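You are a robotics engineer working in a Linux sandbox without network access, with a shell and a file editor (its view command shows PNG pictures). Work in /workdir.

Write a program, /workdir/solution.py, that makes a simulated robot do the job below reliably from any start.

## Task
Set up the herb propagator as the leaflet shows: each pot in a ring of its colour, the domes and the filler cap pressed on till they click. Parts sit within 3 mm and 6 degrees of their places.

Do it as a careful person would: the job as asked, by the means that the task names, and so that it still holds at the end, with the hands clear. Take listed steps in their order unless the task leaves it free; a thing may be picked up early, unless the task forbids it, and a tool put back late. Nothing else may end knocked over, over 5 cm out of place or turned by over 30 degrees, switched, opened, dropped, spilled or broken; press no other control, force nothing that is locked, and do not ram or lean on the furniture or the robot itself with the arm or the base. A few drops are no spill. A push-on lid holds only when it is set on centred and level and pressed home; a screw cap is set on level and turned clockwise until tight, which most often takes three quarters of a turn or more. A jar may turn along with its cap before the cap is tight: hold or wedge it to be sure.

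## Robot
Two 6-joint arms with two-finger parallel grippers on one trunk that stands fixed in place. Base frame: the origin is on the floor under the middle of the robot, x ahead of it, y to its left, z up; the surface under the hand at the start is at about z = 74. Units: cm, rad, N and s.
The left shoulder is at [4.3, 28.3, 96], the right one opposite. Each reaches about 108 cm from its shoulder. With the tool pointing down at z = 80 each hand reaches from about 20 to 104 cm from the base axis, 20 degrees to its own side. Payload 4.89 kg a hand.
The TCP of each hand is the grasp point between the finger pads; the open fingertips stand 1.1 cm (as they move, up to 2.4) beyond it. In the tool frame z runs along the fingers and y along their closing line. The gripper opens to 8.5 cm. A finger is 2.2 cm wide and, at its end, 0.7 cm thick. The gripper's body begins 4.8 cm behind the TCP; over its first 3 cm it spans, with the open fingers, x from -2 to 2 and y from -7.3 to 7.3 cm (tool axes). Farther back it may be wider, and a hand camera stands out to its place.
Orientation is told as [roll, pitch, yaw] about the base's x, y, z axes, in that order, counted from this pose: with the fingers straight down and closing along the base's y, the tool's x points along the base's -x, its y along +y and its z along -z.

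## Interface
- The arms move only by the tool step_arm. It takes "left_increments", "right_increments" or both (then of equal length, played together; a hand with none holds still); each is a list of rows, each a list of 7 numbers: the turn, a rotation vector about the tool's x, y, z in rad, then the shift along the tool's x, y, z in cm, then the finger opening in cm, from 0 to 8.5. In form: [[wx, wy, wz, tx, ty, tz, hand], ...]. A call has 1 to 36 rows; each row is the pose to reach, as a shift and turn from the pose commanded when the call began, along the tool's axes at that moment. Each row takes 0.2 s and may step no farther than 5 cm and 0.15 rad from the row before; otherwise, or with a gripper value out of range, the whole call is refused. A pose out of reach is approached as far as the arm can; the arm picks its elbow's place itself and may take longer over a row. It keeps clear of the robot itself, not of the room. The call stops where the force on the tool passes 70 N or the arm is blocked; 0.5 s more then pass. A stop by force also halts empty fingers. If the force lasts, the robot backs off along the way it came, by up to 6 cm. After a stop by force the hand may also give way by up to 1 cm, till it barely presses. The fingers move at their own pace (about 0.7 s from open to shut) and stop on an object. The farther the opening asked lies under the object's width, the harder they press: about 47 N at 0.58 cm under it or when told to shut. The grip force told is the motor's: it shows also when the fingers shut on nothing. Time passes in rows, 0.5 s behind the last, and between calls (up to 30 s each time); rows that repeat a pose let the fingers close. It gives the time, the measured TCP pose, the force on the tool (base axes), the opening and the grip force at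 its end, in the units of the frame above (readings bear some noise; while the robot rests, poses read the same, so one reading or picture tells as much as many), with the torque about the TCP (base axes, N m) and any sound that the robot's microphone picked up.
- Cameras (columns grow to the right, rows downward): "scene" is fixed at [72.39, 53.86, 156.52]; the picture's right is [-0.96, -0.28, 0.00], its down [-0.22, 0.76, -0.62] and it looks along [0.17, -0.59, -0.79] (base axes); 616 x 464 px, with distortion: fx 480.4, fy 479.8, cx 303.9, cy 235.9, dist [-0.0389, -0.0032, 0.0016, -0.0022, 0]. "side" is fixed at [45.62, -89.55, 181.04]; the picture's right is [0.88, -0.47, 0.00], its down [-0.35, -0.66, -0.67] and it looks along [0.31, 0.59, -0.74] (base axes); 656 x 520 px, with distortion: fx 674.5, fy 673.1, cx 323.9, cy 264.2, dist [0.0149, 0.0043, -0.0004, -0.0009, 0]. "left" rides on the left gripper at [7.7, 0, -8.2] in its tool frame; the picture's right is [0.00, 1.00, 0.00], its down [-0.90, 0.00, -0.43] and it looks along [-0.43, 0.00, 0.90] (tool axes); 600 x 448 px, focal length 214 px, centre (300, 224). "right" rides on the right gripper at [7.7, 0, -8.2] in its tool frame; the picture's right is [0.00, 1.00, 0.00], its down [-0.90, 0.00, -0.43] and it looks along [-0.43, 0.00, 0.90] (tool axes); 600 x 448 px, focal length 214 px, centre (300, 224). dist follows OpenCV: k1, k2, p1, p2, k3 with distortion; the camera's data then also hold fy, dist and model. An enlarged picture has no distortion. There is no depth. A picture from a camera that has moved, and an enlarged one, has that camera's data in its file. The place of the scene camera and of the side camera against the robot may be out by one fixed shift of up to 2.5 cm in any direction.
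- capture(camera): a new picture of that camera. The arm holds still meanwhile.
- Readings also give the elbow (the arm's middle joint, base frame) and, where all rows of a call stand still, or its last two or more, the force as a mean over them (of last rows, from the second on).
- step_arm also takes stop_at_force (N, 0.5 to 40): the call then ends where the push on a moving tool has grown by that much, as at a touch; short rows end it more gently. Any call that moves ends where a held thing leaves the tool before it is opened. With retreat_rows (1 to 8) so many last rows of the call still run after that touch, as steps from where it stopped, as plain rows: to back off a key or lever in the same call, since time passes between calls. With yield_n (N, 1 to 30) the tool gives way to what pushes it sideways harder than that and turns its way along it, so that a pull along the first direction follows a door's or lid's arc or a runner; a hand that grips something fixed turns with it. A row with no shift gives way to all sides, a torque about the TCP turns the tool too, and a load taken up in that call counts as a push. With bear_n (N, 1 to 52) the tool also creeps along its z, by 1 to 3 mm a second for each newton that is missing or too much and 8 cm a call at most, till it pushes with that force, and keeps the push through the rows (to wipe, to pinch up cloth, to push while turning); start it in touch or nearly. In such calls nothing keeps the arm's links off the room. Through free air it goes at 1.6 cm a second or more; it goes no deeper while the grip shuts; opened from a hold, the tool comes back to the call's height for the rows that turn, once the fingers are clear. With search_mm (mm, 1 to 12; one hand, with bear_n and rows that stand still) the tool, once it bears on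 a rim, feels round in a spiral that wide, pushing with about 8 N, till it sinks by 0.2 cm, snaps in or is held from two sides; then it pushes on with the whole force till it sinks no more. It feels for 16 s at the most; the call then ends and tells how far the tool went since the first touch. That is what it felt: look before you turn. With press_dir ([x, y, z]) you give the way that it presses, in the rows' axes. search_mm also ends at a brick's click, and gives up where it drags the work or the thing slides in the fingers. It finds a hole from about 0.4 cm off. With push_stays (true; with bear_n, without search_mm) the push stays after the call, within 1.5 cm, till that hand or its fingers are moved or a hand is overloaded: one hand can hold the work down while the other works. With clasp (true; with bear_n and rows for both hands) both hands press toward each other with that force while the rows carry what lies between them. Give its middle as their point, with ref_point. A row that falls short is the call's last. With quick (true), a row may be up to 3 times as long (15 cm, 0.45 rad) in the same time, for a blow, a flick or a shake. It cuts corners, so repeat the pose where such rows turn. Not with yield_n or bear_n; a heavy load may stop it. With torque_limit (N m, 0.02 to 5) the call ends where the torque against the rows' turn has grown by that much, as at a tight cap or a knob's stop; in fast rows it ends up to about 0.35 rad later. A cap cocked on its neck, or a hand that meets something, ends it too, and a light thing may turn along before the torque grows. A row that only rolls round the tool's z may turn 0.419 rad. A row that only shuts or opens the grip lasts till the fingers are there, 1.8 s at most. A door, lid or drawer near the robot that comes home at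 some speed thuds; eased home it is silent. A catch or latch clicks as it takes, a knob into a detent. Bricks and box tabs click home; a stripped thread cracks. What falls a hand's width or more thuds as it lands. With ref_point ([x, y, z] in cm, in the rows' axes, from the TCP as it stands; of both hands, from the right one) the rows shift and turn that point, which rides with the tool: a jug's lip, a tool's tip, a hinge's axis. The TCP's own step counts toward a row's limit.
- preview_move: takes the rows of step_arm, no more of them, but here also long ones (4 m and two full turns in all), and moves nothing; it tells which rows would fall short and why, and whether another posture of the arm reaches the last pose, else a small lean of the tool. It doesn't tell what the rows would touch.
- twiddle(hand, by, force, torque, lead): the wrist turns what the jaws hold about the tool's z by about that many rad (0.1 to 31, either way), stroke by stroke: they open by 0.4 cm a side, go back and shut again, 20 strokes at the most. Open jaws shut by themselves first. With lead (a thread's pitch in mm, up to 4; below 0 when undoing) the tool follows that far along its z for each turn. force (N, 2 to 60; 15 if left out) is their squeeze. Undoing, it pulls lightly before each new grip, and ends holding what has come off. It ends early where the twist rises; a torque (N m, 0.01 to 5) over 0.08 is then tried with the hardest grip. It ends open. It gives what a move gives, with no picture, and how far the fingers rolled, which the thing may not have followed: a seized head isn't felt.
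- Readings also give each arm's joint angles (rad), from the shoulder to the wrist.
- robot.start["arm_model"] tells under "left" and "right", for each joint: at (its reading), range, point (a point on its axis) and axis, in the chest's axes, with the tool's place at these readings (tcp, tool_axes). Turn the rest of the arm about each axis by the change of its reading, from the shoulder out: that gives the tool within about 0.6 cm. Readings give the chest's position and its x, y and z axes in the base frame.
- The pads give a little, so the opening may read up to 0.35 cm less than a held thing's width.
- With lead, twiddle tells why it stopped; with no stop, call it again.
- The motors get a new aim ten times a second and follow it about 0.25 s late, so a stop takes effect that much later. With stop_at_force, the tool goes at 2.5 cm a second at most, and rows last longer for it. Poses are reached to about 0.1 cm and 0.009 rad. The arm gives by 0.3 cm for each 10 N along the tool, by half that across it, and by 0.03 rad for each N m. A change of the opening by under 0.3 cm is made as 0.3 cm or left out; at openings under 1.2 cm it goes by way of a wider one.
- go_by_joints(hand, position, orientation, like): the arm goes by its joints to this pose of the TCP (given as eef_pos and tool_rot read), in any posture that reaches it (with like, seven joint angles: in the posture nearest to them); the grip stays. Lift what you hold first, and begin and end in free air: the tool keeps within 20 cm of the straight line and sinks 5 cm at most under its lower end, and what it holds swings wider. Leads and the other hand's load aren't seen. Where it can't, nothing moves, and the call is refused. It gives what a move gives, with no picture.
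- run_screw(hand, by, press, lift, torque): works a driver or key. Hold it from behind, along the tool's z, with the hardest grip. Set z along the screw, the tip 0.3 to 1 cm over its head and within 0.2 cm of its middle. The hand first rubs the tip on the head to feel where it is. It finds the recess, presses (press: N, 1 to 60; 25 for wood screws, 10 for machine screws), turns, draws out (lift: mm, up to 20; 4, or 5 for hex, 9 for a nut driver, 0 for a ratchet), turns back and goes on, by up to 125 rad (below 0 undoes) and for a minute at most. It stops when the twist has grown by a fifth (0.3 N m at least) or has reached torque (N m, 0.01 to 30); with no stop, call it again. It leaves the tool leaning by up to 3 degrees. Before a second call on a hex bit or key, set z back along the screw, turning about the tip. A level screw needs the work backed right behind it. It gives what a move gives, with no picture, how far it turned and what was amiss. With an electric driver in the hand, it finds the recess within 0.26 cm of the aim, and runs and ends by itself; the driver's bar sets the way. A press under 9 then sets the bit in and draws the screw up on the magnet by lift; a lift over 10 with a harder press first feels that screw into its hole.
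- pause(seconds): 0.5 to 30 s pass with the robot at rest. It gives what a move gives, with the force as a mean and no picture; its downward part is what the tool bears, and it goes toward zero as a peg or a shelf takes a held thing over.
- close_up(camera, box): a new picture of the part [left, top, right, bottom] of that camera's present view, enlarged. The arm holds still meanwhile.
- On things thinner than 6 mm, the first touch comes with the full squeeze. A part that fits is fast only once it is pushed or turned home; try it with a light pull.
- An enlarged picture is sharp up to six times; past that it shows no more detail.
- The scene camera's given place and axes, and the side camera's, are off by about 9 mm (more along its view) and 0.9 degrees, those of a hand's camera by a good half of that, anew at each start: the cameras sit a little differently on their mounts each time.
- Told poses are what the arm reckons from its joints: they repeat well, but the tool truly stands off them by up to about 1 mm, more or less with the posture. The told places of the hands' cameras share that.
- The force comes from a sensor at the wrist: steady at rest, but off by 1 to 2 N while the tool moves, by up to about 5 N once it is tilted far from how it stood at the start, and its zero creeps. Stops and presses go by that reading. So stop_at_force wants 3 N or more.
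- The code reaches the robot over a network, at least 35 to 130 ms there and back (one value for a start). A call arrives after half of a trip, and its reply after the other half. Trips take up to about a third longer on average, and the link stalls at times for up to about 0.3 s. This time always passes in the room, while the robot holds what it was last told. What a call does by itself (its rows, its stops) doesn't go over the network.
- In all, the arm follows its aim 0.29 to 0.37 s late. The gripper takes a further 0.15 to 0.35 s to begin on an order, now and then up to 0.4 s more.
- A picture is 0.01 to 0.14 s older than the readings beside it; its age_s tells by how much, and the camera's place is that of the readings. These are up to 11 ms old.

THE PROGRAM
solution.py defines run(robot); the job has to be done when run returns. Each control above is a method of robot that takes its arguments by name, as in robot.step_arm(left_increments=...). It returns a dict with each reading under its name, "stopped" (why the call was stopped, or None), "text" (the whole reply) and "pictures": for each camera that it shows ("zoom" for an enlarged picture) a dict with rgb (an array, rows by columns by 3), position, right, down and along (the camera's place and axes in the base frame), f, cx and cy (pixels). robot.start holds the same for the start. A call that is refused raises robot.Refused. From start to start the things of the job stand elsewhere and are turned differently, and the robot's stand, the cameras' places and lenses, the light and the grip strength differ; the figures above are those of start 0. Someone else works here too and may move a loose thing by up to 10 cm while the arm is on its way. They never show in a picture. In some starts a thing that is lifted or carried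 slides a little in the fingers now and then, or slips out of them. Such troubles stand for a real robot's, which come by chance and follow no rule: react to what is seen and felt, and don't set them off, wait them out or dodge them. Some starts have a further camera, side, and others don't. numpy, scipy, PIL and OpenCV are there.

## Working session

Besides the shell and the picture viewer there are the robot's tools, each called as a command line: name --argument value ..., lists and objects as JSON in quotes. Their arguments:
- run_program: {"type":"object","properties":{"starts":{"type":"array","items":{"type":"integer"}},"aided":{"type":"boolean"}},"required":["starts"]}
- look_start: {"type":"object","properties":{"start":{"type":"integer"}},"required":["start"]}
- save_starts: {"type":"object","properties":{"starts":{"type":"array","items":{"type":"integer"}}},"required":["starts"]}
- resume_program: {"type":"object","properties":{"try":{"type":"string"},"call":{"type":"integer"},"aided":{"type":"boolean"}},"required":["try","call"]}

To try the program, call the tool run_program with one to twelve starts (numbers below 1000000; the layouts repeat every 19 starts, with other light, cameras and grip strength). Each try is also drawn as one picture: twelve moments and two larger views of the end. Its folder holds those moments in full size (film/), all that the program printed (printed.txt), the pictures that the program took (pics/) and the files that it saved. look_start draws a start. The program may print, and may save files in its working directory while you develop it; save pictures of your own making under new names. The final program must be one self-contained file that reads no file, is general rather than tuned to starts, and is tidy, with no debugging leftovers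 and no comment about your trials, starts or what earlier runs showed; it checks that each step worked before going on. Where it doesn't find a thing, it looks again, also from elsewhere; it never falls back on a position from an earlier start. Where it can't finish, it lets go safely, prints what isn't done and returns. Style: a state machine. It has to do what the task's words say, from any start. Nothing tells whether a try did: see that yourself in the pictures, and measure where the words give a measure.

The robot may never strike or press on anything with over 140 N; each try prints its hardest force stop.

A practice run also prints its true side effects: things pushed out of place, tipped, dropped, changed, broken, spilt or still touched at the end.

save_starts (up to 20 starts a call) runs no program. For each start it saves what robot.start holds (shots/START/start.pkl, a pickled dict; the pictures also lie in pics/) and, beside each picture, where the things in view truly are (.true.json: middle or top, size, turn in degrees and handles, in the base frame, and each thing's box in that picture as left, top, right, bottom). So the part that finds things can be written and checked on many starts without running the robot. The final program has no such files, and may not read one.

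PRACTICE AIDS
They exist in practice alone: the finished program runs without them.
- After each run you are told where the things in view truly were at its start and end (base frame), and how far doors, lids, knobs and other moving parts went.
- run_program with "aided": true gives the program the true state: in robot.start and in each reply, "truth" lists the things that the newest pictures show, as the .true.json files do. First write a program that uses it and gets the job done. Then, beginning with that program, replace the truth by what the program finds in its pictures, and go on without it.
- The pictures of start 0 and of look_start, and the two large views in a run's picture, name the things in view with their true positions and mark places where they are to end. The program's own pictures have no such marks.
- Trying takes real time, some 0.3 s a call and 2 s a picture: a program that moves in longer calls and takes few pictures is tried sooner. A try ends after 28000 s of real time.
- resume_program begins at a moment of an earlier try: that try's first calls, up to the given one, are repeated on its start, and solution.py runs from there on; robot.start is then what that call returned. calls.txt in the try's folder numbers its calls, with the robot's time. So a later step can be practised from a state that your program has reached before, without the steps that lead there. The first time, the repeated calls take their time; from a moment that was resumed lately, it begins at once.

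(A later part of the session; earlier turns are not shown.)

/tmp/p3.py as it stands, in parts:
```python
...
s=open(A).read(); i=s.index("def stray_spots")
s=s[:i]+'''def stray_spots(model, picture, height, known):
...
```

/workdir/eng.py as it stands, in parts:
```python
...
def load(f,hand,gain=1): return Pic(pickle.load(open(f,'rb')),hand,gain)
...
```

```bash
cd /workdir && sed -n 450,889p src/c_job.py
```

```text
        if grip:
            self.part, self.seat, self.grip = part, seat, grip
        return bool(grip)

    def set_aside(self, part, pose):
        return self.settle_on(part, Seat(part.model, "aside", self.base.inverse() @ pose))

    # ------------------------------------------------------------ states: finding things

    def find_deck(self):
        for picture in self.search_views(self.arms):
            self.arm.camera.gain = white_gain(picture)
            found = locate(DECK, picture, self.floor + DECK_THICKNESS)
            if found:
                self.arm.camera.gain = white_gain(picture, found.pose)
                if self.calibrate(place(*found.pose.at[:2], self.floor + DECK_THICKNESS, found.pose.yaw)):
                    return self.find_trough
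        return self.finish

    def find_trough(self):
        height = self.table + LEDGE_HEIGHT
        for y in (0, 25, -25):
            found = locate(TROUGH, self.view(np.array([82, y, self.table]), 32.0), height, lambda pose: self.standing())
            if found:
                guess = place(*found.pose.at[:2], height, found.pose.yaw)
                pictures = [self.view(guess.at, 22.0, *angles, enlarge=guess.point(TROUGH.points))
                            for angles in ((-2.8, 0.25), (-2.3, 0.3))]
                found = fit(TROUGH, guess, pictures, (1, 1, 0.01, 0.0003, 0.0003, 0.05), 1.0, self.standing())
                if found.score > SURE_FIT:
                    self.base = found.pose
                    return self.choose
        return self.finish

    def calibrate_other(self):
        self.take_arm(next(arm for arm in self.arms if not arm.camera.calibrated))
        for distance in (28.0, 36.0, 32.0):
            picture = self.view(self.base.at, distance)
            self.arm.camera.gain = white_gain(picture)
            found = fit(DECK, self.base, [picture], (2, 2, 0.6, 0.01, 0.01, 0.1), 2.0)
            if found.score < GOOD_FIT:
                found = locate(DECK, picture, self.base.at[2])
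            if found:
                self.arm.camera.gain = white_gain(picture, found.pose)
                if self.calibrate(place(*found.pose.at[:2], self.base.at[2], found.pose.yaw)):
                    return self.choose
        return self.finish

    def choose(self):
        """Decide what is next: to clear up a doubt, to press, to look for parts or to fetch one."""
        self.rounds += 1
        if self.rounds > MOST_ROUNDS:
            return self.finish
        while self.unread:
            self.note_parts(self.unread.pop(0))
        self.clues = [(model, spot) for model, spot in self.clues if self.missing(model) > 0]
        if self.clues:
            return self.examine
        seats = self.present_step
        if not seats:
            return self.finish if self.inspected or not self.deck_is_in else self.inspect
        if self.deck_is_in and not all(arm.camera.calibrated for arm in self.arms):
            return self.calibrate_other
        self.seat = next((seat for seat in seats if seat.filled), None)
        if self.seat:
            return self.press
        return self.search if self.wanted and not self.searches else self.pick

    def pick(self):
        """Pick the nearest part of the present step, the farthest place for it and the way to hold it."""
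        def shoulder(part):
            return min((arm.base for arm in self.arms), key=lambda base: flat_distance(part.middle, base))

        def urgency(part):
            return len(self.failed(part)), not self.on_the_deck(part), flat_distance(part.middle, shoulder(part))

        seats = self.present_step
        parts = sorted((part for part in self.loose if any(seat.model is part.model for seat in seats)), key=urgency)
        for part in parts:
            for seat in sorted(seats, key=lambda seat: -flat_distance(self.base.point(seat.pose.at), shoulder(part))):
                if seat.model is part.model and not self.blocked(seat, part) and self.settle_on(part, seat):
                    return self.approach
        if self.wanted and self.searches < MOST_SEARCHES:
            return self.hunt
        for self.part in sorted(parts, key=lambda part: part.pose.lean < 0.5):
            if len(self.failed(self.part)) <= MOST_FAILURES:
                return self.relay
        for seat in seats:
            seat.tries = MOST_TRIES
        self.searches = 0
        return self.choose

    def search(self):
        """Look over the table till every part of the present step is seen standing."""
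        self.searches += 1
        for picture in self.search_views(self.ready_arms):
            self.note_parts(picture)
            if not self.wanted:
                return self.choose
        return self.hunt

    def hunt(self):
        """Look for a missing part's colour where nothing is known to be, and for parts that were knocked."""
        self.searches += 1
        for picture in self.hunting_views():
            if flat_distance(picture.eye.at, self.base.at) < 20:
                self.measure_base(picture)
            tiles = self.arm.tiles()
            for part in list(self.loose):
                if any(flat_distance(part.middle, spot) < 18 for spot in self.lost_at):
                    found = fit(part.model, part.pose, tiles, STANDING, screens=self.obstacles(part))
                    moved = found.score < GOOD_FIT or flat_distance(found.pose.at, part.pose.at) > 0.7
                    if moved and found.seen.sum() > 30:
                        self.doubt(part)
            known = self.look_alikes() + self.holes()
            for model in self.wanted:
                spots = [spot for tile in tiles for spot in stray_spots(model, tile, self.table + 2.5, known)]
                new = [spot for _, spot in sorted(spots, key=lambda spot: -spot[0])
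                       if not any(flat_distance(spot, old) < 4 for old in self.dead_ends)]
                self.clues[:0] = [(model, spot) for spot in new[:4]]
            if self.clues:
                break
        self.lost_at = []
        return self.choose

    def examine(self):
        """Look at a spot from three sides to find how a part lies there, if one does."""
        model, spot = self.clues.pop(0)
        if any(flat_distance(spot, old) < 2 for old in self.dead_ends):
            return self.choose
        self.take_arm_for(spot)
        distance, around = (30.0, None) if model is DECK else (22.0, spot + 7 * np.vstack([np.eye(3), -np.eye(3)]))
        pictures = [self.view(spot, distance, *angles, enlarge=around) for angles in THREE_SIDES]
        if self.deck_is_in and flat_distance(spot, self.base.at) < 17:
            self.measure_base(self.arm.look())
        pose = self.resting_pose(model, spot, pictures)
        if pose is None:
            self.dead_ends.append(spot)
        elif not self.note_seated(model, pose):
            self.add_part(Part(model, pose))
        return self.choose

    # ------------------------------------------------------------ states: moving a part

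    def approach(self):
        """Hover over the part and see that it, and what is round it, still stand where they did."""
        part, model = self.part, self.part.model
        self.take_arm(self.grip.arm)
        if not self.travel(self.hover_over(model, part.pose, part.pose @ self.grip.tool), model.width + FINGER_PLAY):
            self.travel(self.arm.rest_pose())
            return self.give_up_grip
        if self.note_parts(self.arm.look()):
            return self.choose
        pose = self.measure(model, part.pose, part.slack, self.obstacles(part))
        if pose is None:
            return self.give_up_grip
        part.pose = pose
        return self.grasp

    def grasp(self):
        arm, part, model = self.arm, self.part, self.part.model
        goal = part.pose @ self.grip.tool
        hover = self.hover_over(model, part.pose, goal)
        arm.feel(hover.shifted(-HOVER / 2 * UP), goal)
        pose = self.measure(model, part.pose, np.multiply(part.slack, 0.55), self.obstacles(part))
        if pose and flat_distance(pose.at, part.pose.at) < 0.6 and arm.pose.at[2] < goal.at[2] + 0.4:
            part.pose, goal = pose, pose @ self.grip.tool
            if flat_distance(goal.at, arm.pose.at) > 0.2:
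                arm.feel(goal)
            self.held = self.take_hold(part.pose)
            if self.held:
                self.loose.remove(part)
                if model in (TUBE, FLOAT) and part.slack is UPRIGHT and not self.on_the_deck(part):
                    self.holders.append(HOLDER.placed(part.pose))
                self.seat.tries += 1
                self.misses, self.inspected, self.seat.clicked = 0, False, False
                return self.hand_over if self.grip.next_grip else self.carry
        arm.rise(hover.at[2] - arm.pose.at[2])
        return self.give_up_grip

    def hand_over(self):
        """Hold a part that had fallen over out to the other hand, which takes it the right way up."""
        giver, grip, model = self.arm, self.grip.next_grip, self.seat.model
        arrived = self.travel(self.grip.meeting @ self.held.inverse())
        if not giver.holds(model):
            return self.lost
        if not arrived:
            return self.put_down
        self.measure_held()
        pose = giver.pose @ self.held
        goal, self.arm = pose @ grip.tool, grip.arm
        lined_up = self.arm.move(goal.shifted(-STAND_OFF * goal.axis), opening=model.width + FINGER_PLAY)
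        held = lined_up and self.arm.feel(goal) and self.take_hold(pose)
        if held:
            giver.grip(model.width + FINGER_PLAY)
        leaving, self.arm = (giver, grip.arm) if held else (grip.arm, giver)
        leaving.draw_back()
        leaving.move(leaving.rest_pose())
        if not held:
            return self.put_down
        self.held, self.grip = held, grip
        self.part.pose = Pose(self.free_spots()[0], (self.base @ grip.spin).axes)
        return self.carry

    def carry(self):
        """Bring the part over its place; the deck stops short, where the trough still shows."""
        if self.seat.rakes:
            return self.rake
        if self.seat not in self.seats:
            self.part.pose = self.base @ self.seat.pose @ self.grip.spin
            return self.put_down
        goal = self.seat_tool().shifted((self.seat.model.depth + HOVER) * UP)
        if self.seat.model is DECK:
            goal = goal.shifted(14 * UP - 13 * self.base.axes[:, 1])
        arrived = self.travel(goal)
        if not self.arm.holds(self.seat.model):
            return self.lost
        return self.align if arrived else self.put_down

    def align(self):
        """Measure the place and the held part from the same spot and line them up."""
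        arm, model = self.arm, self.seat.model
        for _ in range(4):
            before, upright = self.base, self.seat_tool().axis
            if not self.measure_base(arm.look(), model.placed(arm.pose @ self.held)) or not self.measure_held():
                return self.put_down
            if model is DECK and flat_distance(before.point(TROUGH.points), self.base.point(TROUGH.points)).max() < 1.2:
                self.base = before
            goal = self.seat_tool().shifted((model.depth + HOVER) * UP)
            if goal.axis @ upright < np.cos(0.25):
                return self.put_down
            off = flat_distance(goal.at, arm.pose.at)
            if off < 0.5:
                return self.insert
            self.travel(goal) if off > 2 else arm.move(goal)
            if not arm.holds(model):
                return self.lost
            if model is DECK:
                break
        return self.insert

    def insert(self):
        arm, model = self.arm, self.seat.model
        home, arm.clicked = self.seat_tool(), False
        arm.feel(home.shifted((model.depth + 0.8) * UP), home.shifted(model.shy * UP))
        if not arm.holds(model):
            return self.lost
        if arm.pose.at[2] - home.at[2] < max(0.45, 0.35 * model.depth, model.shy + 0.2):
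            self.let_go()
            self.seat.clicked = arm.clicked
            return self.check if model is not DECK else self.check_deck
        self.misses += 1
        arm.rise(home.at[2] + model.depth + HOVER - arm.pose.at[2])
        return self.carry if self.misses < {DECK: 1, DOME: 2}.get(model, 4) else self.put_down

    def check_deck(self):
        """See that the deck lies level on the trough's ledges."""
        found = fit(DECK, self.base, [self.arm.look()], (1, 1, 0.5, 0.05, 0.05, 0.05), 0.8)
        if found.score > GOOD_FIT and found.pose.lean < 0.014 and abs(found.pose.at[2] - self.base.at[2]) < 0.35:
            self.base, self.table, self.seat.filled = found.pose, found.pose.at[2] - LEDGE_HEIGHT, self.seat.pose
            self.searches = 0
            return self.choose
        self.loose.append(Part(DECK, found.pose))
        return self.find_trough

    def check(self):
        """See that the part sits in its place."""
        seat, model = self.seat, self.seat.model
        if self.measure_base(self.arm.look(), model.placed(self.base @ seat.target)):
            pose = self.measure(model, self.base @ seat.target, SEATED, self.built(seat, seat.under))
            if pose and self.note_seated(model, pose):
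                return self.choose
        self.doubt(self.part)
        return self.inspect

    def press(self):
        """Push the part home with the shut fingertips, a little harder each time, till it clicks."""
        seat = self.seat
        seat.tries += 1
        top = Pose((self.base @ seat.filled).point(seat.model.height * UP))
        for arm in self.ready_arms:
            touch = plan_press(arm, Site(top, self.obstacles(seat), self.floor))
            if touch:
                break
        else:
            return self.choose
        self.take_arm(arm)
        if flat_distance(touch.at, arm.pose.at) > 3:
            self.travel(touch.shifted(HOVER * UP))
        arm.move(touch.shifted(HOVER * UP), opening=0)
        arm.grip(0)
        arm.clicked, unloaded, pushed = False, arm.force, -PRESS_FORCES[0] * UP / ARM_STIFFNESS
        arm.move(touch.shifted(0.8 * UP), touch.shifted(pushed), step=0.45, stop_at_force=36)
        for force in PRESS_FORCES[1:]:
            if arm.clicked or arm.pose.at[2] < touch.at[2] - 0.8:
                break
            more = np.clip((arm.force - unloaded - force * UP) / ARM_STIFFNESS, [-0.2, -0.2, -1.1], 0.2)
            arm.move(arm.pose.shifted(more), step=0.5)
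            pushed += more
        arm.move(arm.pose.shifted(-pushed), arm.pose.shifted(HOVER * UP - pushed), step=1.0)
        seat.clicked = arm.clicked
        if seat.clicked:
            return self.check_others
        arm.grip(seat.model.width + FINGER_PLAY)
        self.part, seat.filled = Part(seat.model, self.base @ seat.filled), None
        self.misses += 1
        if self.misses % 3 or seat.tries >= MOST_TRIES - 2:
            return self.check
        self.loose.append(self.part)
        return self.choose

    def check_others(self):
        """See that pressing has left the other parts in their places."""
        picture = self.arm.look()
        return self.choose if self.measure_base(picture) and not self.unseated([picture], 40) else self.inspect

    # ------------------------------------------------------------ states: trouble and the end

    def give_up_grip(self):
        """Remember that this grip failed, and have the part examined."""
        self.failures.append(Pose(self.part.middle, (self.part.pose @ self.grip.tool).axes))
        self.doubt(self.part)
        return self.choose

    def put_down(self):
        """Set the held part down where it came from, or aside."""
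        arm, model = self.arm, self.seat.model
        home = self.part.pose @ self.held.inverse()
        self.travel(home.shifted((2 + HOVER) * UP))
        arm.feel(home.shifted(-0.3 * UP))
        if not arm.holds(model):
            return self.lost
        self.let_go()
        if model is DECK:
            self.loose.append(self.part)
            return self.find_trough
        self.doubt(self.part)
        if self.seat not in self.seats:
            return self.choose
        spot = self.base.point(self.seat.pose.at)
        self.clues += [(model, spot) for model in dict.fromkeys(seat.model for seat in self.seats if seat.tries)]
        self.dead_ends = []
        return self.inspect

    def relay(self):
        """Move a part that no one grip brings all the way to a spot from where another grip does."""
        part = self.part
        seats = [seat for seat in self.present_step if seat.model is part.model and not self.blocked(seat, part)]
        for pose in self.halfway_poses(part) if self.nudges < MOST_NUDGES else ():
            if self.set_aside(part, pose) and any(self.plan(Part(part.model, pose), seat) for seat in seats):
                self.nudges += 1
                return self.approach
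        return self.make_room

    def make_room(self):
        """Set aside the nearest neighbour of a part that can't be gripped where it lies."""
        surface = self.part.pose.point(self.part.model.surface(1.0))
        gaps = {other: min(solid.distance(surface).min() for solid in other.solids) for other in self.loose
                if other is not self.part and other.slack is UPRIGHT and other.model not in (TUBE, FLOAT)}
        for other in sorted((other for other in gaps if gaps[other] < NEIGHBOUR_GAP), key=gaps.get):
            for spot in self.free_spots()[:2]:
                if self.set_aside(other, Pose(spot)):
                    return self.approach
        return self.fetch_rake

    def fetch_rake(self):
        """Have the float taken as a rake for a part that lies too far off."""
        far, arm = self.part, self.nearest_arm(self.part.middle)
        if self.nudges >= MOST_NUDGES or flat_distance(far.middle, arm.base) < FAR_OFF or far.model is DECK:
            return self.nudge
        views = self.search_views(self.ready_arms)
        while self.missing(FLOAT) > 0 and (picture := next(views, None)):
            self.note_parts(picture)
        for rod in (part for part in self.loose if part.model is FLOAT and part.slack is UPRIGHT):
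            for pose in rake_poses(arm, far.model, self.part_site(far, far)):
                if self.settle_on(rod, Seat(FLOAT, "as a rake", self.base.inverse() @ pose, rakes=far)):
                    return self.approach
        return self.nudge

    def rake(self):
        """Draw the far part nearer with the side of the float."""
        arm, far, start = self.arm, self.seat.rakes, self.seat_tool()
        stroke = RAKE_STROKE * (self.base @ self.seat.pose).axes[:, 0]
        self.nudges += 1
        if self.travel(start.shifted(6 * UP)) and arm.feel(start):
            arm.feel(start.shifted(stroke))
            far.pose = far.pose.shifted(0.8 * (arm.pose.at - start.at))
            arm.move(arm.pose.shifted(-0.15 * stroke), step=1.0)
        self.doubt(far)
        self.dead_ends, self.searches = [], 0
        return self.put_down if arm.holds(FLOAT) else self.lost

    def nudge(self):
        """Push a part that can't be gripped where it lies a little way with the shut fingertips."""
        part, arm = self.part, self.nearest_arm(self.part.middle)
        allowed = self.nudges < MOST_NUDGES and part.model is not DECK and not self.on_the_deck(part)
        push = allowed and plan_nudge(arm, part.model, self.part_site(part, part))
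        self.failures.append(Pose(part.middle, push[0].axes if push else np.eye(3)))
        if not push:
            self.doubt(part)
            return self.choose
        start, shift = push
        self.nudges += 1
        self.take_arm(arm)
        if self.travel(self.hover_over(part.model, part.pose, start), opening=0):
            arm.grip(0)
            touched = not arm.feel(start)
            arm.feel(arm.pose.shifted(0.3 * UP * touched), arm.pose.shifted(0.3 * UP * touched + shift))
            arm.move(arm.pose.shifted(-0.2 * shift), step=1.0)
        self.loose.remove(part)
        return self.lost

    def lost(self):
        """The part has left the fingers."""
        self.held = None
        self.arm.rise(4)
        self.lost_at, self.dead_ends, self.searches = [np.r_[self.arm.pose.at[:2], self.table]], [], 0
        return self.hunt

    def inspect(self):
        """See from two sides that the topmost part in each place still sits there."""
        self.take_arm_for(self.base.at)
        pictures = [self.view(self.base.at, 24.0, *angles) for angles in THREE_SIDES[1:]]
        if not self.measure_base(pictures[0]) and not self.measure_base(self.view(self.base.at, 38.0, -2.0)):
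            return self.finish
        for seat in self.unseated(pictures):
            self.doubt(Part(seat.model, self.base @ seat.filled))
            seat.filled = None
        self.inspected = True
        return self.choose

    def finish(self):
        for arm in self.arms:
            self.arm = arm
            self.travel(arm.rest_pose())
        undone = [f"{seat.model.name} {seat.where}" for seat in self.seats if not seat.done]
        print("Not done: " + "; ".join(undone) if undone else "The propagator is set up.")


def run(robot):
    Job(robot).run()
```

```bash
cd /workdir && ls runs/035_start79 runs/035_start79/film; cat runs/035_start79/printed.txt; cat runs/035_start82/printed.txt; sed -n 1,20p runs/035_start79/calls.txt | cut -c1-220
```

```text
runs/035_start79:
calls.txt
film
film.png
pics
printed.txt
solution.py

runs/035_start79/film:
00_0s.png
01_29s.png
02_72s.png
03_97s.png
04_125s.png
05_167s.png
06_243s.png
07_309s.png
08_386s.png
09_493s.png
10_683s.png
11_765s.png
Not done: yellow pot in the front yellow ring; purple pot in the front purple ring; dome on the pot in the front yellow ring; dome on the pot in the front purple ring
Not done: orange pot in the front orange ring; dome on the pot in the front orange ring
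1 1.8 s step_arm
2 7.1 s step_arm
3 7.2 s capture
4 9.1 s step_arm
5 9.2 s capture
6 11.2 s step_arm
7 11.3 s capture
8 14.4 s step_arm
9 14.5 s capture
10 17.7 s step_arm
11 17.8 s capture
12 21.4 s step_arm
13 21.5 s capture
14 29.2 s step_arm
15 29.3 s capture
16 31.0 s step_arm
17 31.1 s close_up
18 33.1 s step_arm
19 33.2 s close_up
20 37.3 s step_arm
```

View /workdir/runs/035_start79/film.png

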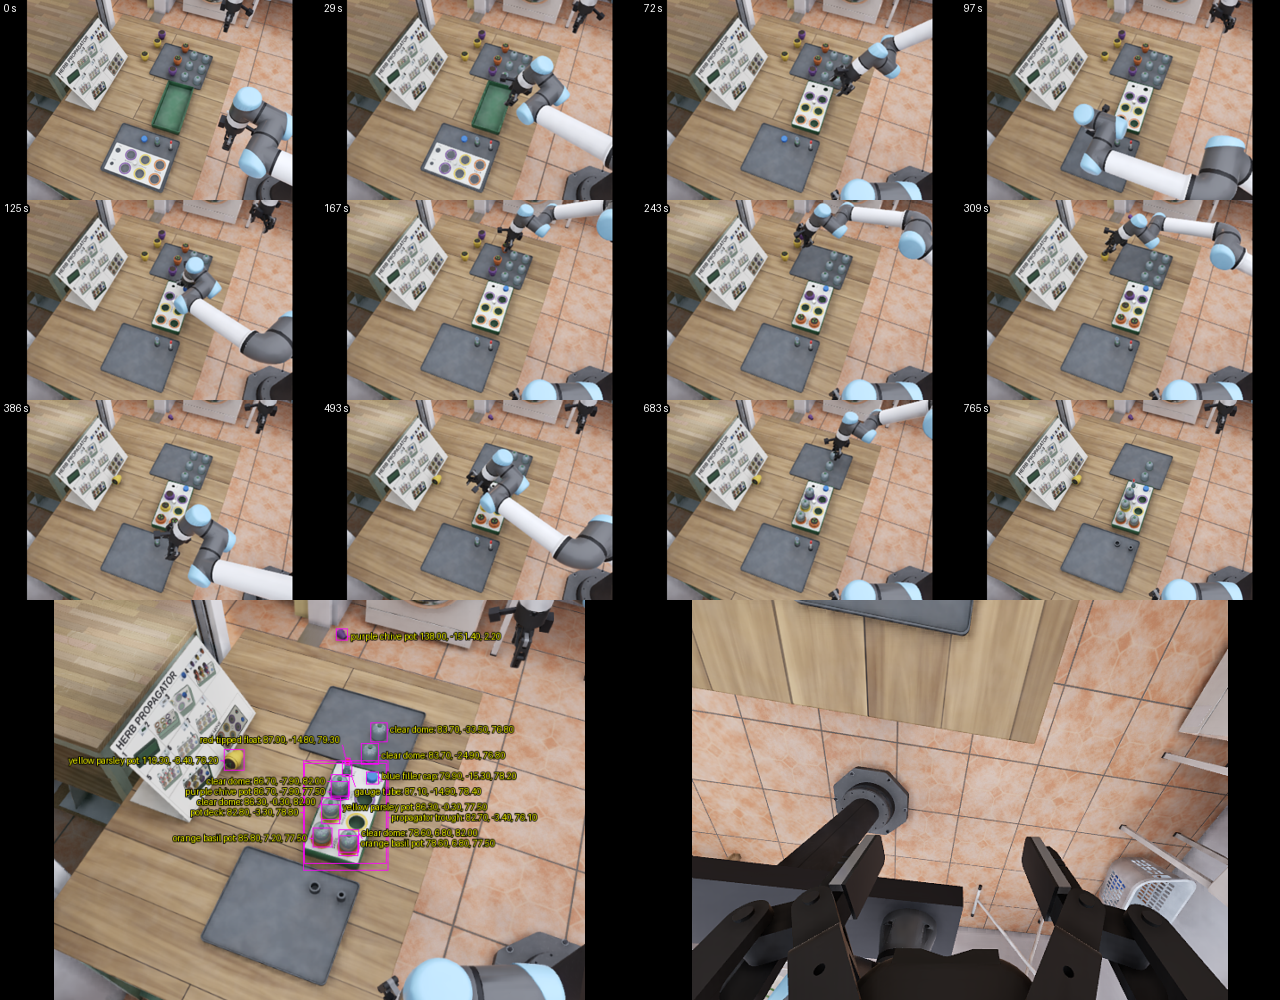

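View /workdir/runs/035_start82/film.png

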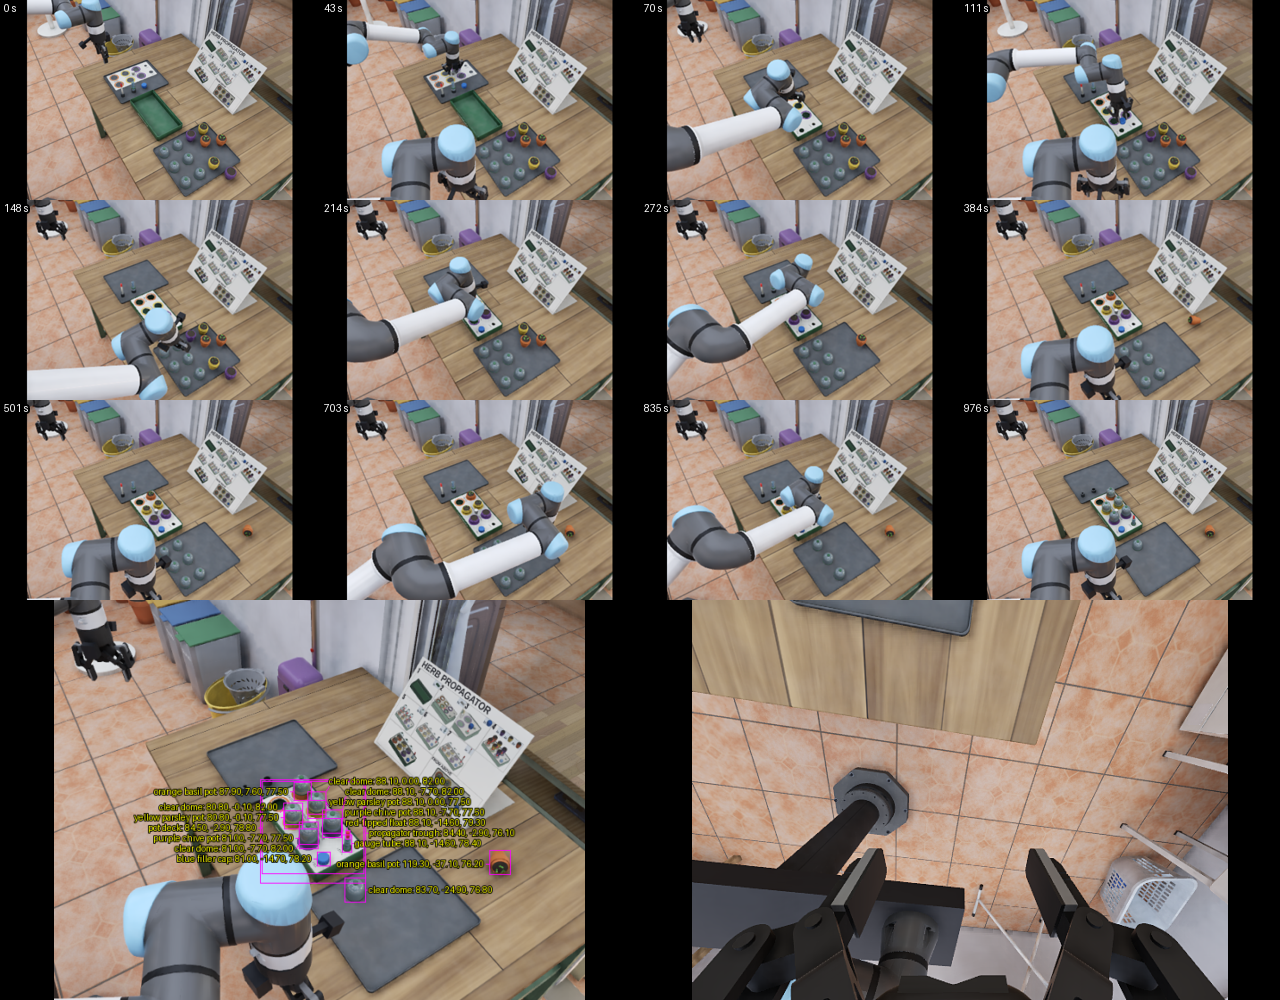

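```bash
cd /workdir
ls runs/035_start79/pics | head -8; ls runs/035_start79/pics | wc -l; cat runs/035_start79/pics/$(ls runs/035_start79/pics | grep json | sed -n 20p); cat src/dev.py
```

```text
000_left.json
000_left.png
000_right.json
000_right.png
000_scene.json
000_scene.png
000_side.json
000_side.png
408
{"position": [80.67, -5.25, 105.43], "right": [0.6723, -0.7403, -0.0016], "down": [-0.7393, -0.6715, 0.051], "along": [-0.0388, -0.033, -0.9987], "f": 214.4, "cx": 300.0, "cy": 224.0, "age_s": 0.045}

# ================================================================ dev only
import pickle as _pk, time as _t, traceback as _tb, json as _js
np.set_printoptions(precision=2, suppress=True, linewidth=200)
def tool_angles(axes): return Rotation.from_matrix(axes @ TOOL_DOWN).as_euler("xyz")
_LOG = open("log.txt", "w")
def _log(*a):
    print(*a, file=_LOG); _LOG.flush()
_D = dict(call=0, pic=0, fits=[], truth=None, t0=_t.time(), time=0.0, quiet=False)

class _Robot:
    def __init__(s, r): s.r, s.start, s.Refused = r, r.start, r.Refused
    def __getattr__(s, name):
        f = getattr(s.r, name)
        def g(**kw):
            o = f(**kw); _D["call"] += 1; _D["time"] = o.get("time", _D["time"])
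            if "truth" in o and o["truth"]: _D["truth"] = o["truth"]
            for k, p in (o.get("pictures") or {}).items(): p["id"] = "p%d" % _D["pic"]; _D["pic"] += 1
            if name == "step_arm":
                h = "left" if "left_increments" in kw else "right"
                extra = [l.replace("hand out of reach, approached as far as the arm can", "OOR").replace("the force on the tool changed by as much as was asked", "touch")[:70] for l in o["text"].split("\n") if not l.startswith(("left_", "right_", "chest", "time", "left joints", "right joints"))]
                _log("   #%d %.0fs %s %drows" % (_D["call"], o["time"], h[0], len(kw[h + "_increments"])), np.array(o[h + "_eef_pos"]), np.array(o[h + "_tool_rot"]), "F", o[h + "_ft_force"], "gap", o[h + "_finger_gap"], o[h + "_grip_force"], extra or "")
            return o
        return g

_pinit = Picture.__init__
def _pi(s, shot, camera, gap):
    _pinit(s, shot, camera, gap); s.id, s.gap = shot.get("id"), gap
Picture.__init__ = _pi

def _sol(x): return (x.pose.at, x.pose.axes, x.half, x.is_round)
_fit = fit
def fit(model, guess, pictures, slack, reach=0.6, screens=(), frame=None, camera=None, **kw):
    c = pictures[0].camera; m0 = c.mount
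    r = _fit(model, guess, pictures, slack, reach, screens, frame, camera, **kw)
    tr = ""
    if _D["truth"]:
        key = model.name.split()[0] if "pot" in model.name else model.name
        mid = r.pose.point([0, 0, {"deck": 1.05, "trough": -1.7, "dome": 2.4, "filler cap": 1.2, "gauge tube": 3.8, "float": 4.95}.get(model.name, 2.7)])
        ts = [t for t in _D["truth"] if key in t["name"]]
        if ts:
            t = min(ts, key=lambda t: np.linalg.norm(mid - t["centre"])); tr = "ERR %s tilt %s" % (mid - t["centre"], t["tilt"]) + (" yaw %s" % t["yaw"] if model in (DECK, TROUGH) else "")
    if _D.get("state") == "examine" and reach == 1.5: return r
    if r.score > 0.45 or not _D["quiet"]:
        _log("      fit%d %s %s s%.2f" % (len(_D["fits"]), model.name, pictures[-1].id, r.score), r.pose.at, "d", r.pose.at - guess.at, "ax(deg)", np.degrees(r.pose.axis[:2]).round(1), "yaw %.2f" % np.degrees(r.pose.yaw) if model in (DECK, TROUGH) else "%s/%s" % (r.matched.astype(int), r.seen.astype(int)), tr, ("mount %s" % (c.mount.at - CAMERA_MOUNT.at)) if camera else "")
        _D["fits"].append(dict(model=model.name, guess=(guess.at, guess.axes), pics=[(p.id, p.gap) for p in pictures], slack=slack, reach=reach, screens=[_sol(x) for x in screens], frame=frame, cal=camera is not None, mount=(m0.at, m0.axes), gain=c.gain, pose=(r.pose.at, r.pose.axes), score=r.score, truth=_D["truth"], kw=kw, state=_D.get("state"), quiet=_D["quiet"]))
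    return r

_np = Job.note_parts
def _note(s, *a, **k):
    _D["quiet"] = True; r = _np(s, *a, **k); _D["quiet"] = False
    if r: _log("      loose:", "; ".join("%s %s" % (p.model.name, p.pose.at.round(1)) for p in s.loose))
    return r
Job.note_parts = _note

_DROP = float("DROPS"); _rng = None; _dropped = set()
_carry = Job.carry
def carry(s):
    global _rng
    if _rng is None: _rng = np.random.default_rng(int(1000 * abs(s.base.at[0] + s.base.at[1])) % 100000)
    if _DROP == -4 and s.seat not in _dropped and s.seat in s.seats and _rng.random() < {TUBE: 1, FLOAT: 1, CAP: 0.5}.get(s.seat.model, 0):
        a = s.arm; p = a.pose; share = 0 if _rng.random() < 0.65 else _rng.uniform(0.05, 0.6); h = 12 if share else _rng.uniform(3, 12)
        a.rise(h); a.move(a.pose.shifted((s.seat_tool().at - p.at) * [1, 1, 0] * share + np.r_[_rng.normal(size=2) * 0.25, 0])); a.grip(s.seat.model.width + 1.0)
        _log("      FORCED DROP", s.seat.model.name, share, h); _D["drops"] = _D.get("drops", 0) + 1; _dropped.add(s.seat); return s.lost
    if _DROP == -4:
        for x in s.steps[2] + s.steps[3]: x.tries = MOST_TRIES
    far = _DROP == -1 and not _D.get("drops") and "pot" in s.seat.model.name and flat_distance(s.part.middle, s.arm.base) > 104
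    if far or s.seat in s.seats and s.seat not in _dropped and _rng.random() < _DROP * (0.3 if s.seat.model is DECK else 2 if "pot" in s.seat.model.name else 1):
        a = s.arm; m = s.seat.model; goal = s.seat_tool(); p = a.pose
        at = p.at + (goal.at - p.at) * [1, 1, 0] * _rng.uniform(0, 1) ** 2 * (0.2 if far else 0.8)
        tilt = turn(np.r_[_rng.normal(size=2), 0] * 0.35 * (m is not DECK))
        if (tilt @ p.axes)[2, 2] > -0.6: tilt = np.eye(3)
        s.travel(Pose(at + (7.5 + 2 * (m in (TUBE, FLOAT, CAP))) * UP, tilt @ p.axes)); a.grip(m.width + 1.5); _log("      FORCED DROP", m.name); _D["drops"] = _D.get("drops", 0) + 1
        _dropped.add(s.seat); return s.lost
    _dropped.add(s.seat)
    return _carry(s)
Job.carry = carry

_MOVE = float("MOVES"); _moved = set(); _mr = None
_pick = Job.pick
def pick(s):
    global _mr
    if _mr is None: _mr = np.random.default_rng(int(1000 * abs(s.base.at[0] - s.base.at[1])) % 100000)
    key = sum(x.done for x in s.seats)
    if _MOVE and key not in _moved and _mr.random() < _MOVE * (2 if key == 0 else 1):
        c = [p for p in s.loose if any(x.model is p.model for x in s.present_step)]
        c.sort(key=lambda p: min(flat_distance(p.middle, a.base) for a in s.arms))
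        for _ in range(40 if c else 0):
            p = c[0]; d = turn(_mr.uniform(0, 6.3) * UP)[:, 0] * _mr.uniform(2, 10); q = p.pose.shifted(d)
            if min(x.distance(q.point(p.model.surface(1.))).min() for x in s.obstacles(p)) > 1 and q.at[0] > 64:
                p.pose = q; _log("      FAKE MOVE", p.model.name, d); _D["moves"] = _D.get("moves", 0) + 1; break
    _moved.add(key)
    if _DROP == -3 and key < 2 and key not in _D.setdefault("aside", []):
        _D["aside"].append(key); p = next(p for p in s.loose if p.model is (DECK, CAP)[key])
        for d in ([[8.5, 0, 0], [7, 0, 0]], [[6, 3, 0], [4, 3, 0]])[key]:
            if s.set_aside(p, p.pose.shifted(np.array(d, float))): _log("      FORCED ASIDE", d); return s.approach
    pots = [p for p in s.loose if "pot" in p.model.name]
    if _DROP == -2 and not _D.get("raked") and len(pots) == 1 == len(s.present_step) and s.present_step[0].model is pots[0].model and flat_distance(pots[0].middle, s.arms[1].base) > 103 and s.plan(pots[0], s.present_step[0]):
        global rake_poses
        _rp, k = rake_poses, int(_mr.integers(3, 10)); rake_poses = lambda *a: list(_rp(*a))[k:]
        _D["raked"] = 1; s.part = pots[0]; _log("      FORCED RAKE", k); r = s.fetch_rake(); rake_poses = _rp; return r
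    if _DROP > 0 and not _D.get("room"):
        for p in s.loose:
            S = p.pose.point(p.model.surface(1.0))
            if p.pose.lean > 0.5 and any(x.distance(S).min() < 3.4 for o in s.loose if o is not p and o.model not in (TUBE, FLOAT) for x in o.solids):
                _D["room"] = 1; s.part = p; _log("      FORCED ROOM"); return s.make_room
    return _pick(s)
Job.pick = pick

def _run(s):
    state = s.find_deck; seq = []
    while state:
        _log("== %s call %d t %.0f real %.0f" % (state.__name__, _D["call"], _D["time"], _t.time() - _D["t0"]), s.seat and (s.seat.model.name, s.seat.where, s.seat.tries))
        if state.__name__ == "approach": _log("      grip", s.grip.arm.side, "cost %.2f" % s.grip.cost, "pick", tool_angles((s.part.pose @ s.grip.tool).axes), "put", tool_angles((s.base @ s.seat.target @ s.grip.spin @ s.grip.tool).axes), s.part.pose.at, "lean %.0f" % np.degrees(s.part.pose.lean), "HANDOVER" * bool(s.grip.next_grip))
        if state.__name__ == "examine": _log("      clues", [(m.name, p.round(1).tolist()) for m, p in s.clues])
        seq.append(state.__name__); _D["state"] = state.__name__
        state = state()
    print(" ".join("%s:%d" % (n, seq.count(n)) for n in dict.fromkeys(seq) if n not in ("find_deck", "find_trough", "calibrate_other", "finish", "choose", "pick", "release", "check_deck")), "drops", _D.get("drops", 0), "moves", _D.get("moves", 0), "sim %.0f real %.0f calls %d" % (_D["time"], _t.time() - _D["t0"], _D["call"]))
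Job.run = _run

_main = run
def run(robot):
    try: _main(_Robot(robot))
    except Exception: _log(_tb.format_exc()); print(_tb.format_exc()[-700:])
    _pk.dump(_D["fits"], open("fits.pkl", "wb"))
```

```bash
cd /workdir && python - <<'E'
import json,glob,os
for r,(a,b) in (("035_start79",(225,400)),("035_start82",(255,720))):
    calls=[l.split() for l in open(f"runs/{r}/calls.txt")]
    pics=sorted(p for p in glob.glob(f"runs/{r}/pics/*.json") if not os.path.basename(p).startswith("000"))
    pc=[c for c in calls if c[3] in("capture","close_up")]
    print(r,len(pics),len(pc))
    out=[]
    for p,c in zip(pics,pc):
        t=float(c[1])
        if a<=t<=b:
            j=json.load(open(p))
            out.append("%s#%s@%d(%d,%d,%d)"%(os.path.basename(p)[:-5].replace("zoom","z").replace("right","r").replace("left","l"),c[0],t,*j["position"]))
    print(" ".join(out))
E
cat mont.py
```

```text
035_start79 200 200
155_r#128@227(91,-10,94) 156_z#129@227(91,-10,94) 160_r#133@234(91,-10,95) 161_z#134@234(91,-10,95) 166_r#138@246(109,-42,96) 167_z#139@246(109,-42,96) 169_z#141@251(109,-42,90) 175_r#146@260(87,1,96) 176_z#147@260(87,1,96) 180_r#151@267(87,1,96) 181_z#152@267(87,1,96) 185_r#155@274(109,-50,96) 186_z#156@274(109,-50,96) 188_z#158@278(110,-50,90) 193_r#163@284(104,-51,103) 194_z#164@284(104,-51,103) 195_z#165@285(104,-51,103) 196_z#166@285(104,-51,103) 197_z#167@285(104,-51,103) 200_r#169@287(78,-31,105) 201_z#170@288(78,-31,105) 202_z#171@288(78,-31,105) 203_z#172@288(78,-31,105) 204_z#173@288(78,-31,105) 206_z#175@291(88,-60,99) 208_z#177@294(98,-64,99) 210_z#179@297(85,-65,102) 213_r#181@309(109,-30,96) 214_z#182@309(110,-30,96) 216_z#184@313(110,-30,90) 221_r#189@319(105,-31,103) 222_z#190@319(105,-31,103) 223_z#191@319(105,-31,103) 224_z#192@319(105,-31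,103) 225_z#193@320(105,-31,103) 227_z#195@322(99,-58,99) 230_z#197@326(99,-59,99) 232_z#199@328(104,-65,102) 234_z#201@341(96,-11,99) 237_z#203@345(96,-13,99) 239_z#205@348(105,-14,102) 241_r#207@359(79,-31,105) 242_z#208@359(79,-31,105) 243_z#209@359(79,-31,105) 244_z#210@359(79,-31,105) 245_z#211@359(79,-31,105) 247_z#213@362(88,-60,99) 250_z#215@366(98,-64,99) 252_z#217@368(85,-65,102) 254_r#219@380(78,-31,105) 255_z#220@380(78,-31,105) 256_z#221@380(78,-31,105) 257_z#222@380(78,-31,105) 258_z#223@380(78,-31,105) 262_l#226@386(78,28,105) 263_z#227@386(78,28,105) 264_z#228@386(78,28,105) 265_z#229@386(78,28,105) 266_z#230@386(78,28,105) 269_r#233@392(94,-36,105) 270_z#234@393(94,-36,105) 271_z#235@393(94,-36,105) 272_z#236@393(94,-36,105) 273_z#237@393(94,-36,105) 275_z#239@397(99,-63,99)
035_start82 181 181
182_r#153@258(102,-22,95) 183_z#154@259(102,-22,95) 185_z#156@262(102,-22,90) 190_r#161@272(77,2,95) 191_z#162@272(77,2,95) 196_r#166@279(77,3,95) 197_z#167@279(77,3,95) 199_r#169@284(106,-33,95) 200_z#170@284(106,-33,95) 203_z#172@288(106,-33,90) 208_r#177@294(98,-35,103) 209_z#178@295(98,-35,103) 210_z#179@295(98,-35,103) 211_z#180@295(98,-35,103) 212_z#181@295(98,-35,103) 214_z#183@298(100,-33,99) 216_z#185@302(100,-34,99) 219_z#187@304(108,-38,102) 222_r#189@323(76,20,99) 223_z#190@323(77,20,99) 225_z#192@326(77,20,95) 242_z#207@368(99,-27,99) 244_z#209@371(100,-29,99) 246_z#211@373(106,-32,102) 250_z#214@386(68,22,99) 252_z#216@389(82,21,100) 254_z#218@391(66,16,102) 258_r#221@414(76,21,99) 259_z#222@414(76,21,99) 261_z#224@417(76,21,96) 277_z#239@455(101,-33,100) 279_z#241@458(101,-34,99) 282_z#243@461(105,-39,102) 285_z#246@475(68,22,99) 287_z#248@479(82,21,100) 289_z#250@482(66,16,102) 293_r#253@505(76,20,99) 294_z#254@506(76,20,99) 296_z#256@509(76,20,95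) 312_z#271@550(99,-28,99) 314_z#273@553(100,-29,99) 316_z#275@556(106,-33,102) 320_z#278@569(68,22,99) 322_z#280@573(82,21,100) 324_z#282@575(66,16,102) 328_r#285@599(76,20,99) 329_z#286@599(76,20,99) 331_z#288@603(76,20,96) 347_z#303@641(101,-33,99) 349_z#305@645(101,-35,99) 351_z#307@647(106,-39,102) 354_z#310@661(68,22,99) 356_z#312@665(82,21,100) 359_z#314@668(66,16,102) 362_z#317@682(100,-34,99) 364_z#319@685(101,-36,99) 366_z#321@688(109,-40,102) 368_z#323@699(100,-35,99) 370_z#325@703(101,-36,99) 373_z#327@705(109,-40,102) 375_z#329@716(101,-34,99) 377_z#331@719(101,-36,99)
import sys
from PIL import Image
out,cols,rotate=sys.argv[1],int(sys.argv[2]),int(sys.argv[3])
ims=[Image.open(f).convert('RGB').rotate(rotate) for f in sys.argv[4:]]
w=max(i.width for i in ims);h=max(i.height for i in ims)
W=Image.new('RGB',(w*min(cols,len(ims)),h*((len(ims)+cols-1)//cols)))
for k,i in enumerate(ims): W.paste(i,(w*(k%cols),h*(k//cols)))
W.save(out)
```

```bash
cd /workdir && P=runs/035_start79/pics; python mont.py v/a.png 3 180 $P/185_right.png $P/188_zoom.png $P/193_right.png $P/213_right.png $P/216_zoom.png $P/221_right.png; P=runs/035_start82/pics; python mont.py v/b.png 3 180 $P/199_right.png $P/203_zoom.png $P/208_right.png $P/216_zoom.png $P/244_zoom.png $P/279_zoom.png $P/314_zoom.png $P/349_zoom.png $P/370_zoom.png; sed -n 155,166p runs/035_start79/calls.txt;  sed -n 181,191p runs/035_start79/calls.txt; sed -n 169,178p runs/035_start82/calls.txt
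```

```text
155 274.1 s capture
156 274.4 s close_up
157 278.2 s step_arm
158 278.3 s close_up
159 279.7 s step_arm
160 281.4 s step_arm
161 282.7 s step_arm
162 284.7 s step_arm
163 284.8 s capture
164 284.9 s close_up
165 285.1 s close_up
166 285.2 s close_up
181 309.1 s capture
182 309.3 s close_up
183 313.5 s step_arm
184 313.6 s close_up
185 315.0 s step_arm
186 316.5 s step_arm
187 317.8 s step_arm
188 319.4 s step_arm
189 319.5 s capture
190 319.6 s close_up
191 319.7 s close_up
169 284.6 s capture
170 284.9 s close_up
171 288.6 s step_arm
172 288.7 s close_up
173 290.0 s step_arm
174 291.5 s step_arm
175 292.8 s step_arm
176 294.9 s step_arm
177 294.9 s capture
178 295.0 s close_up
```

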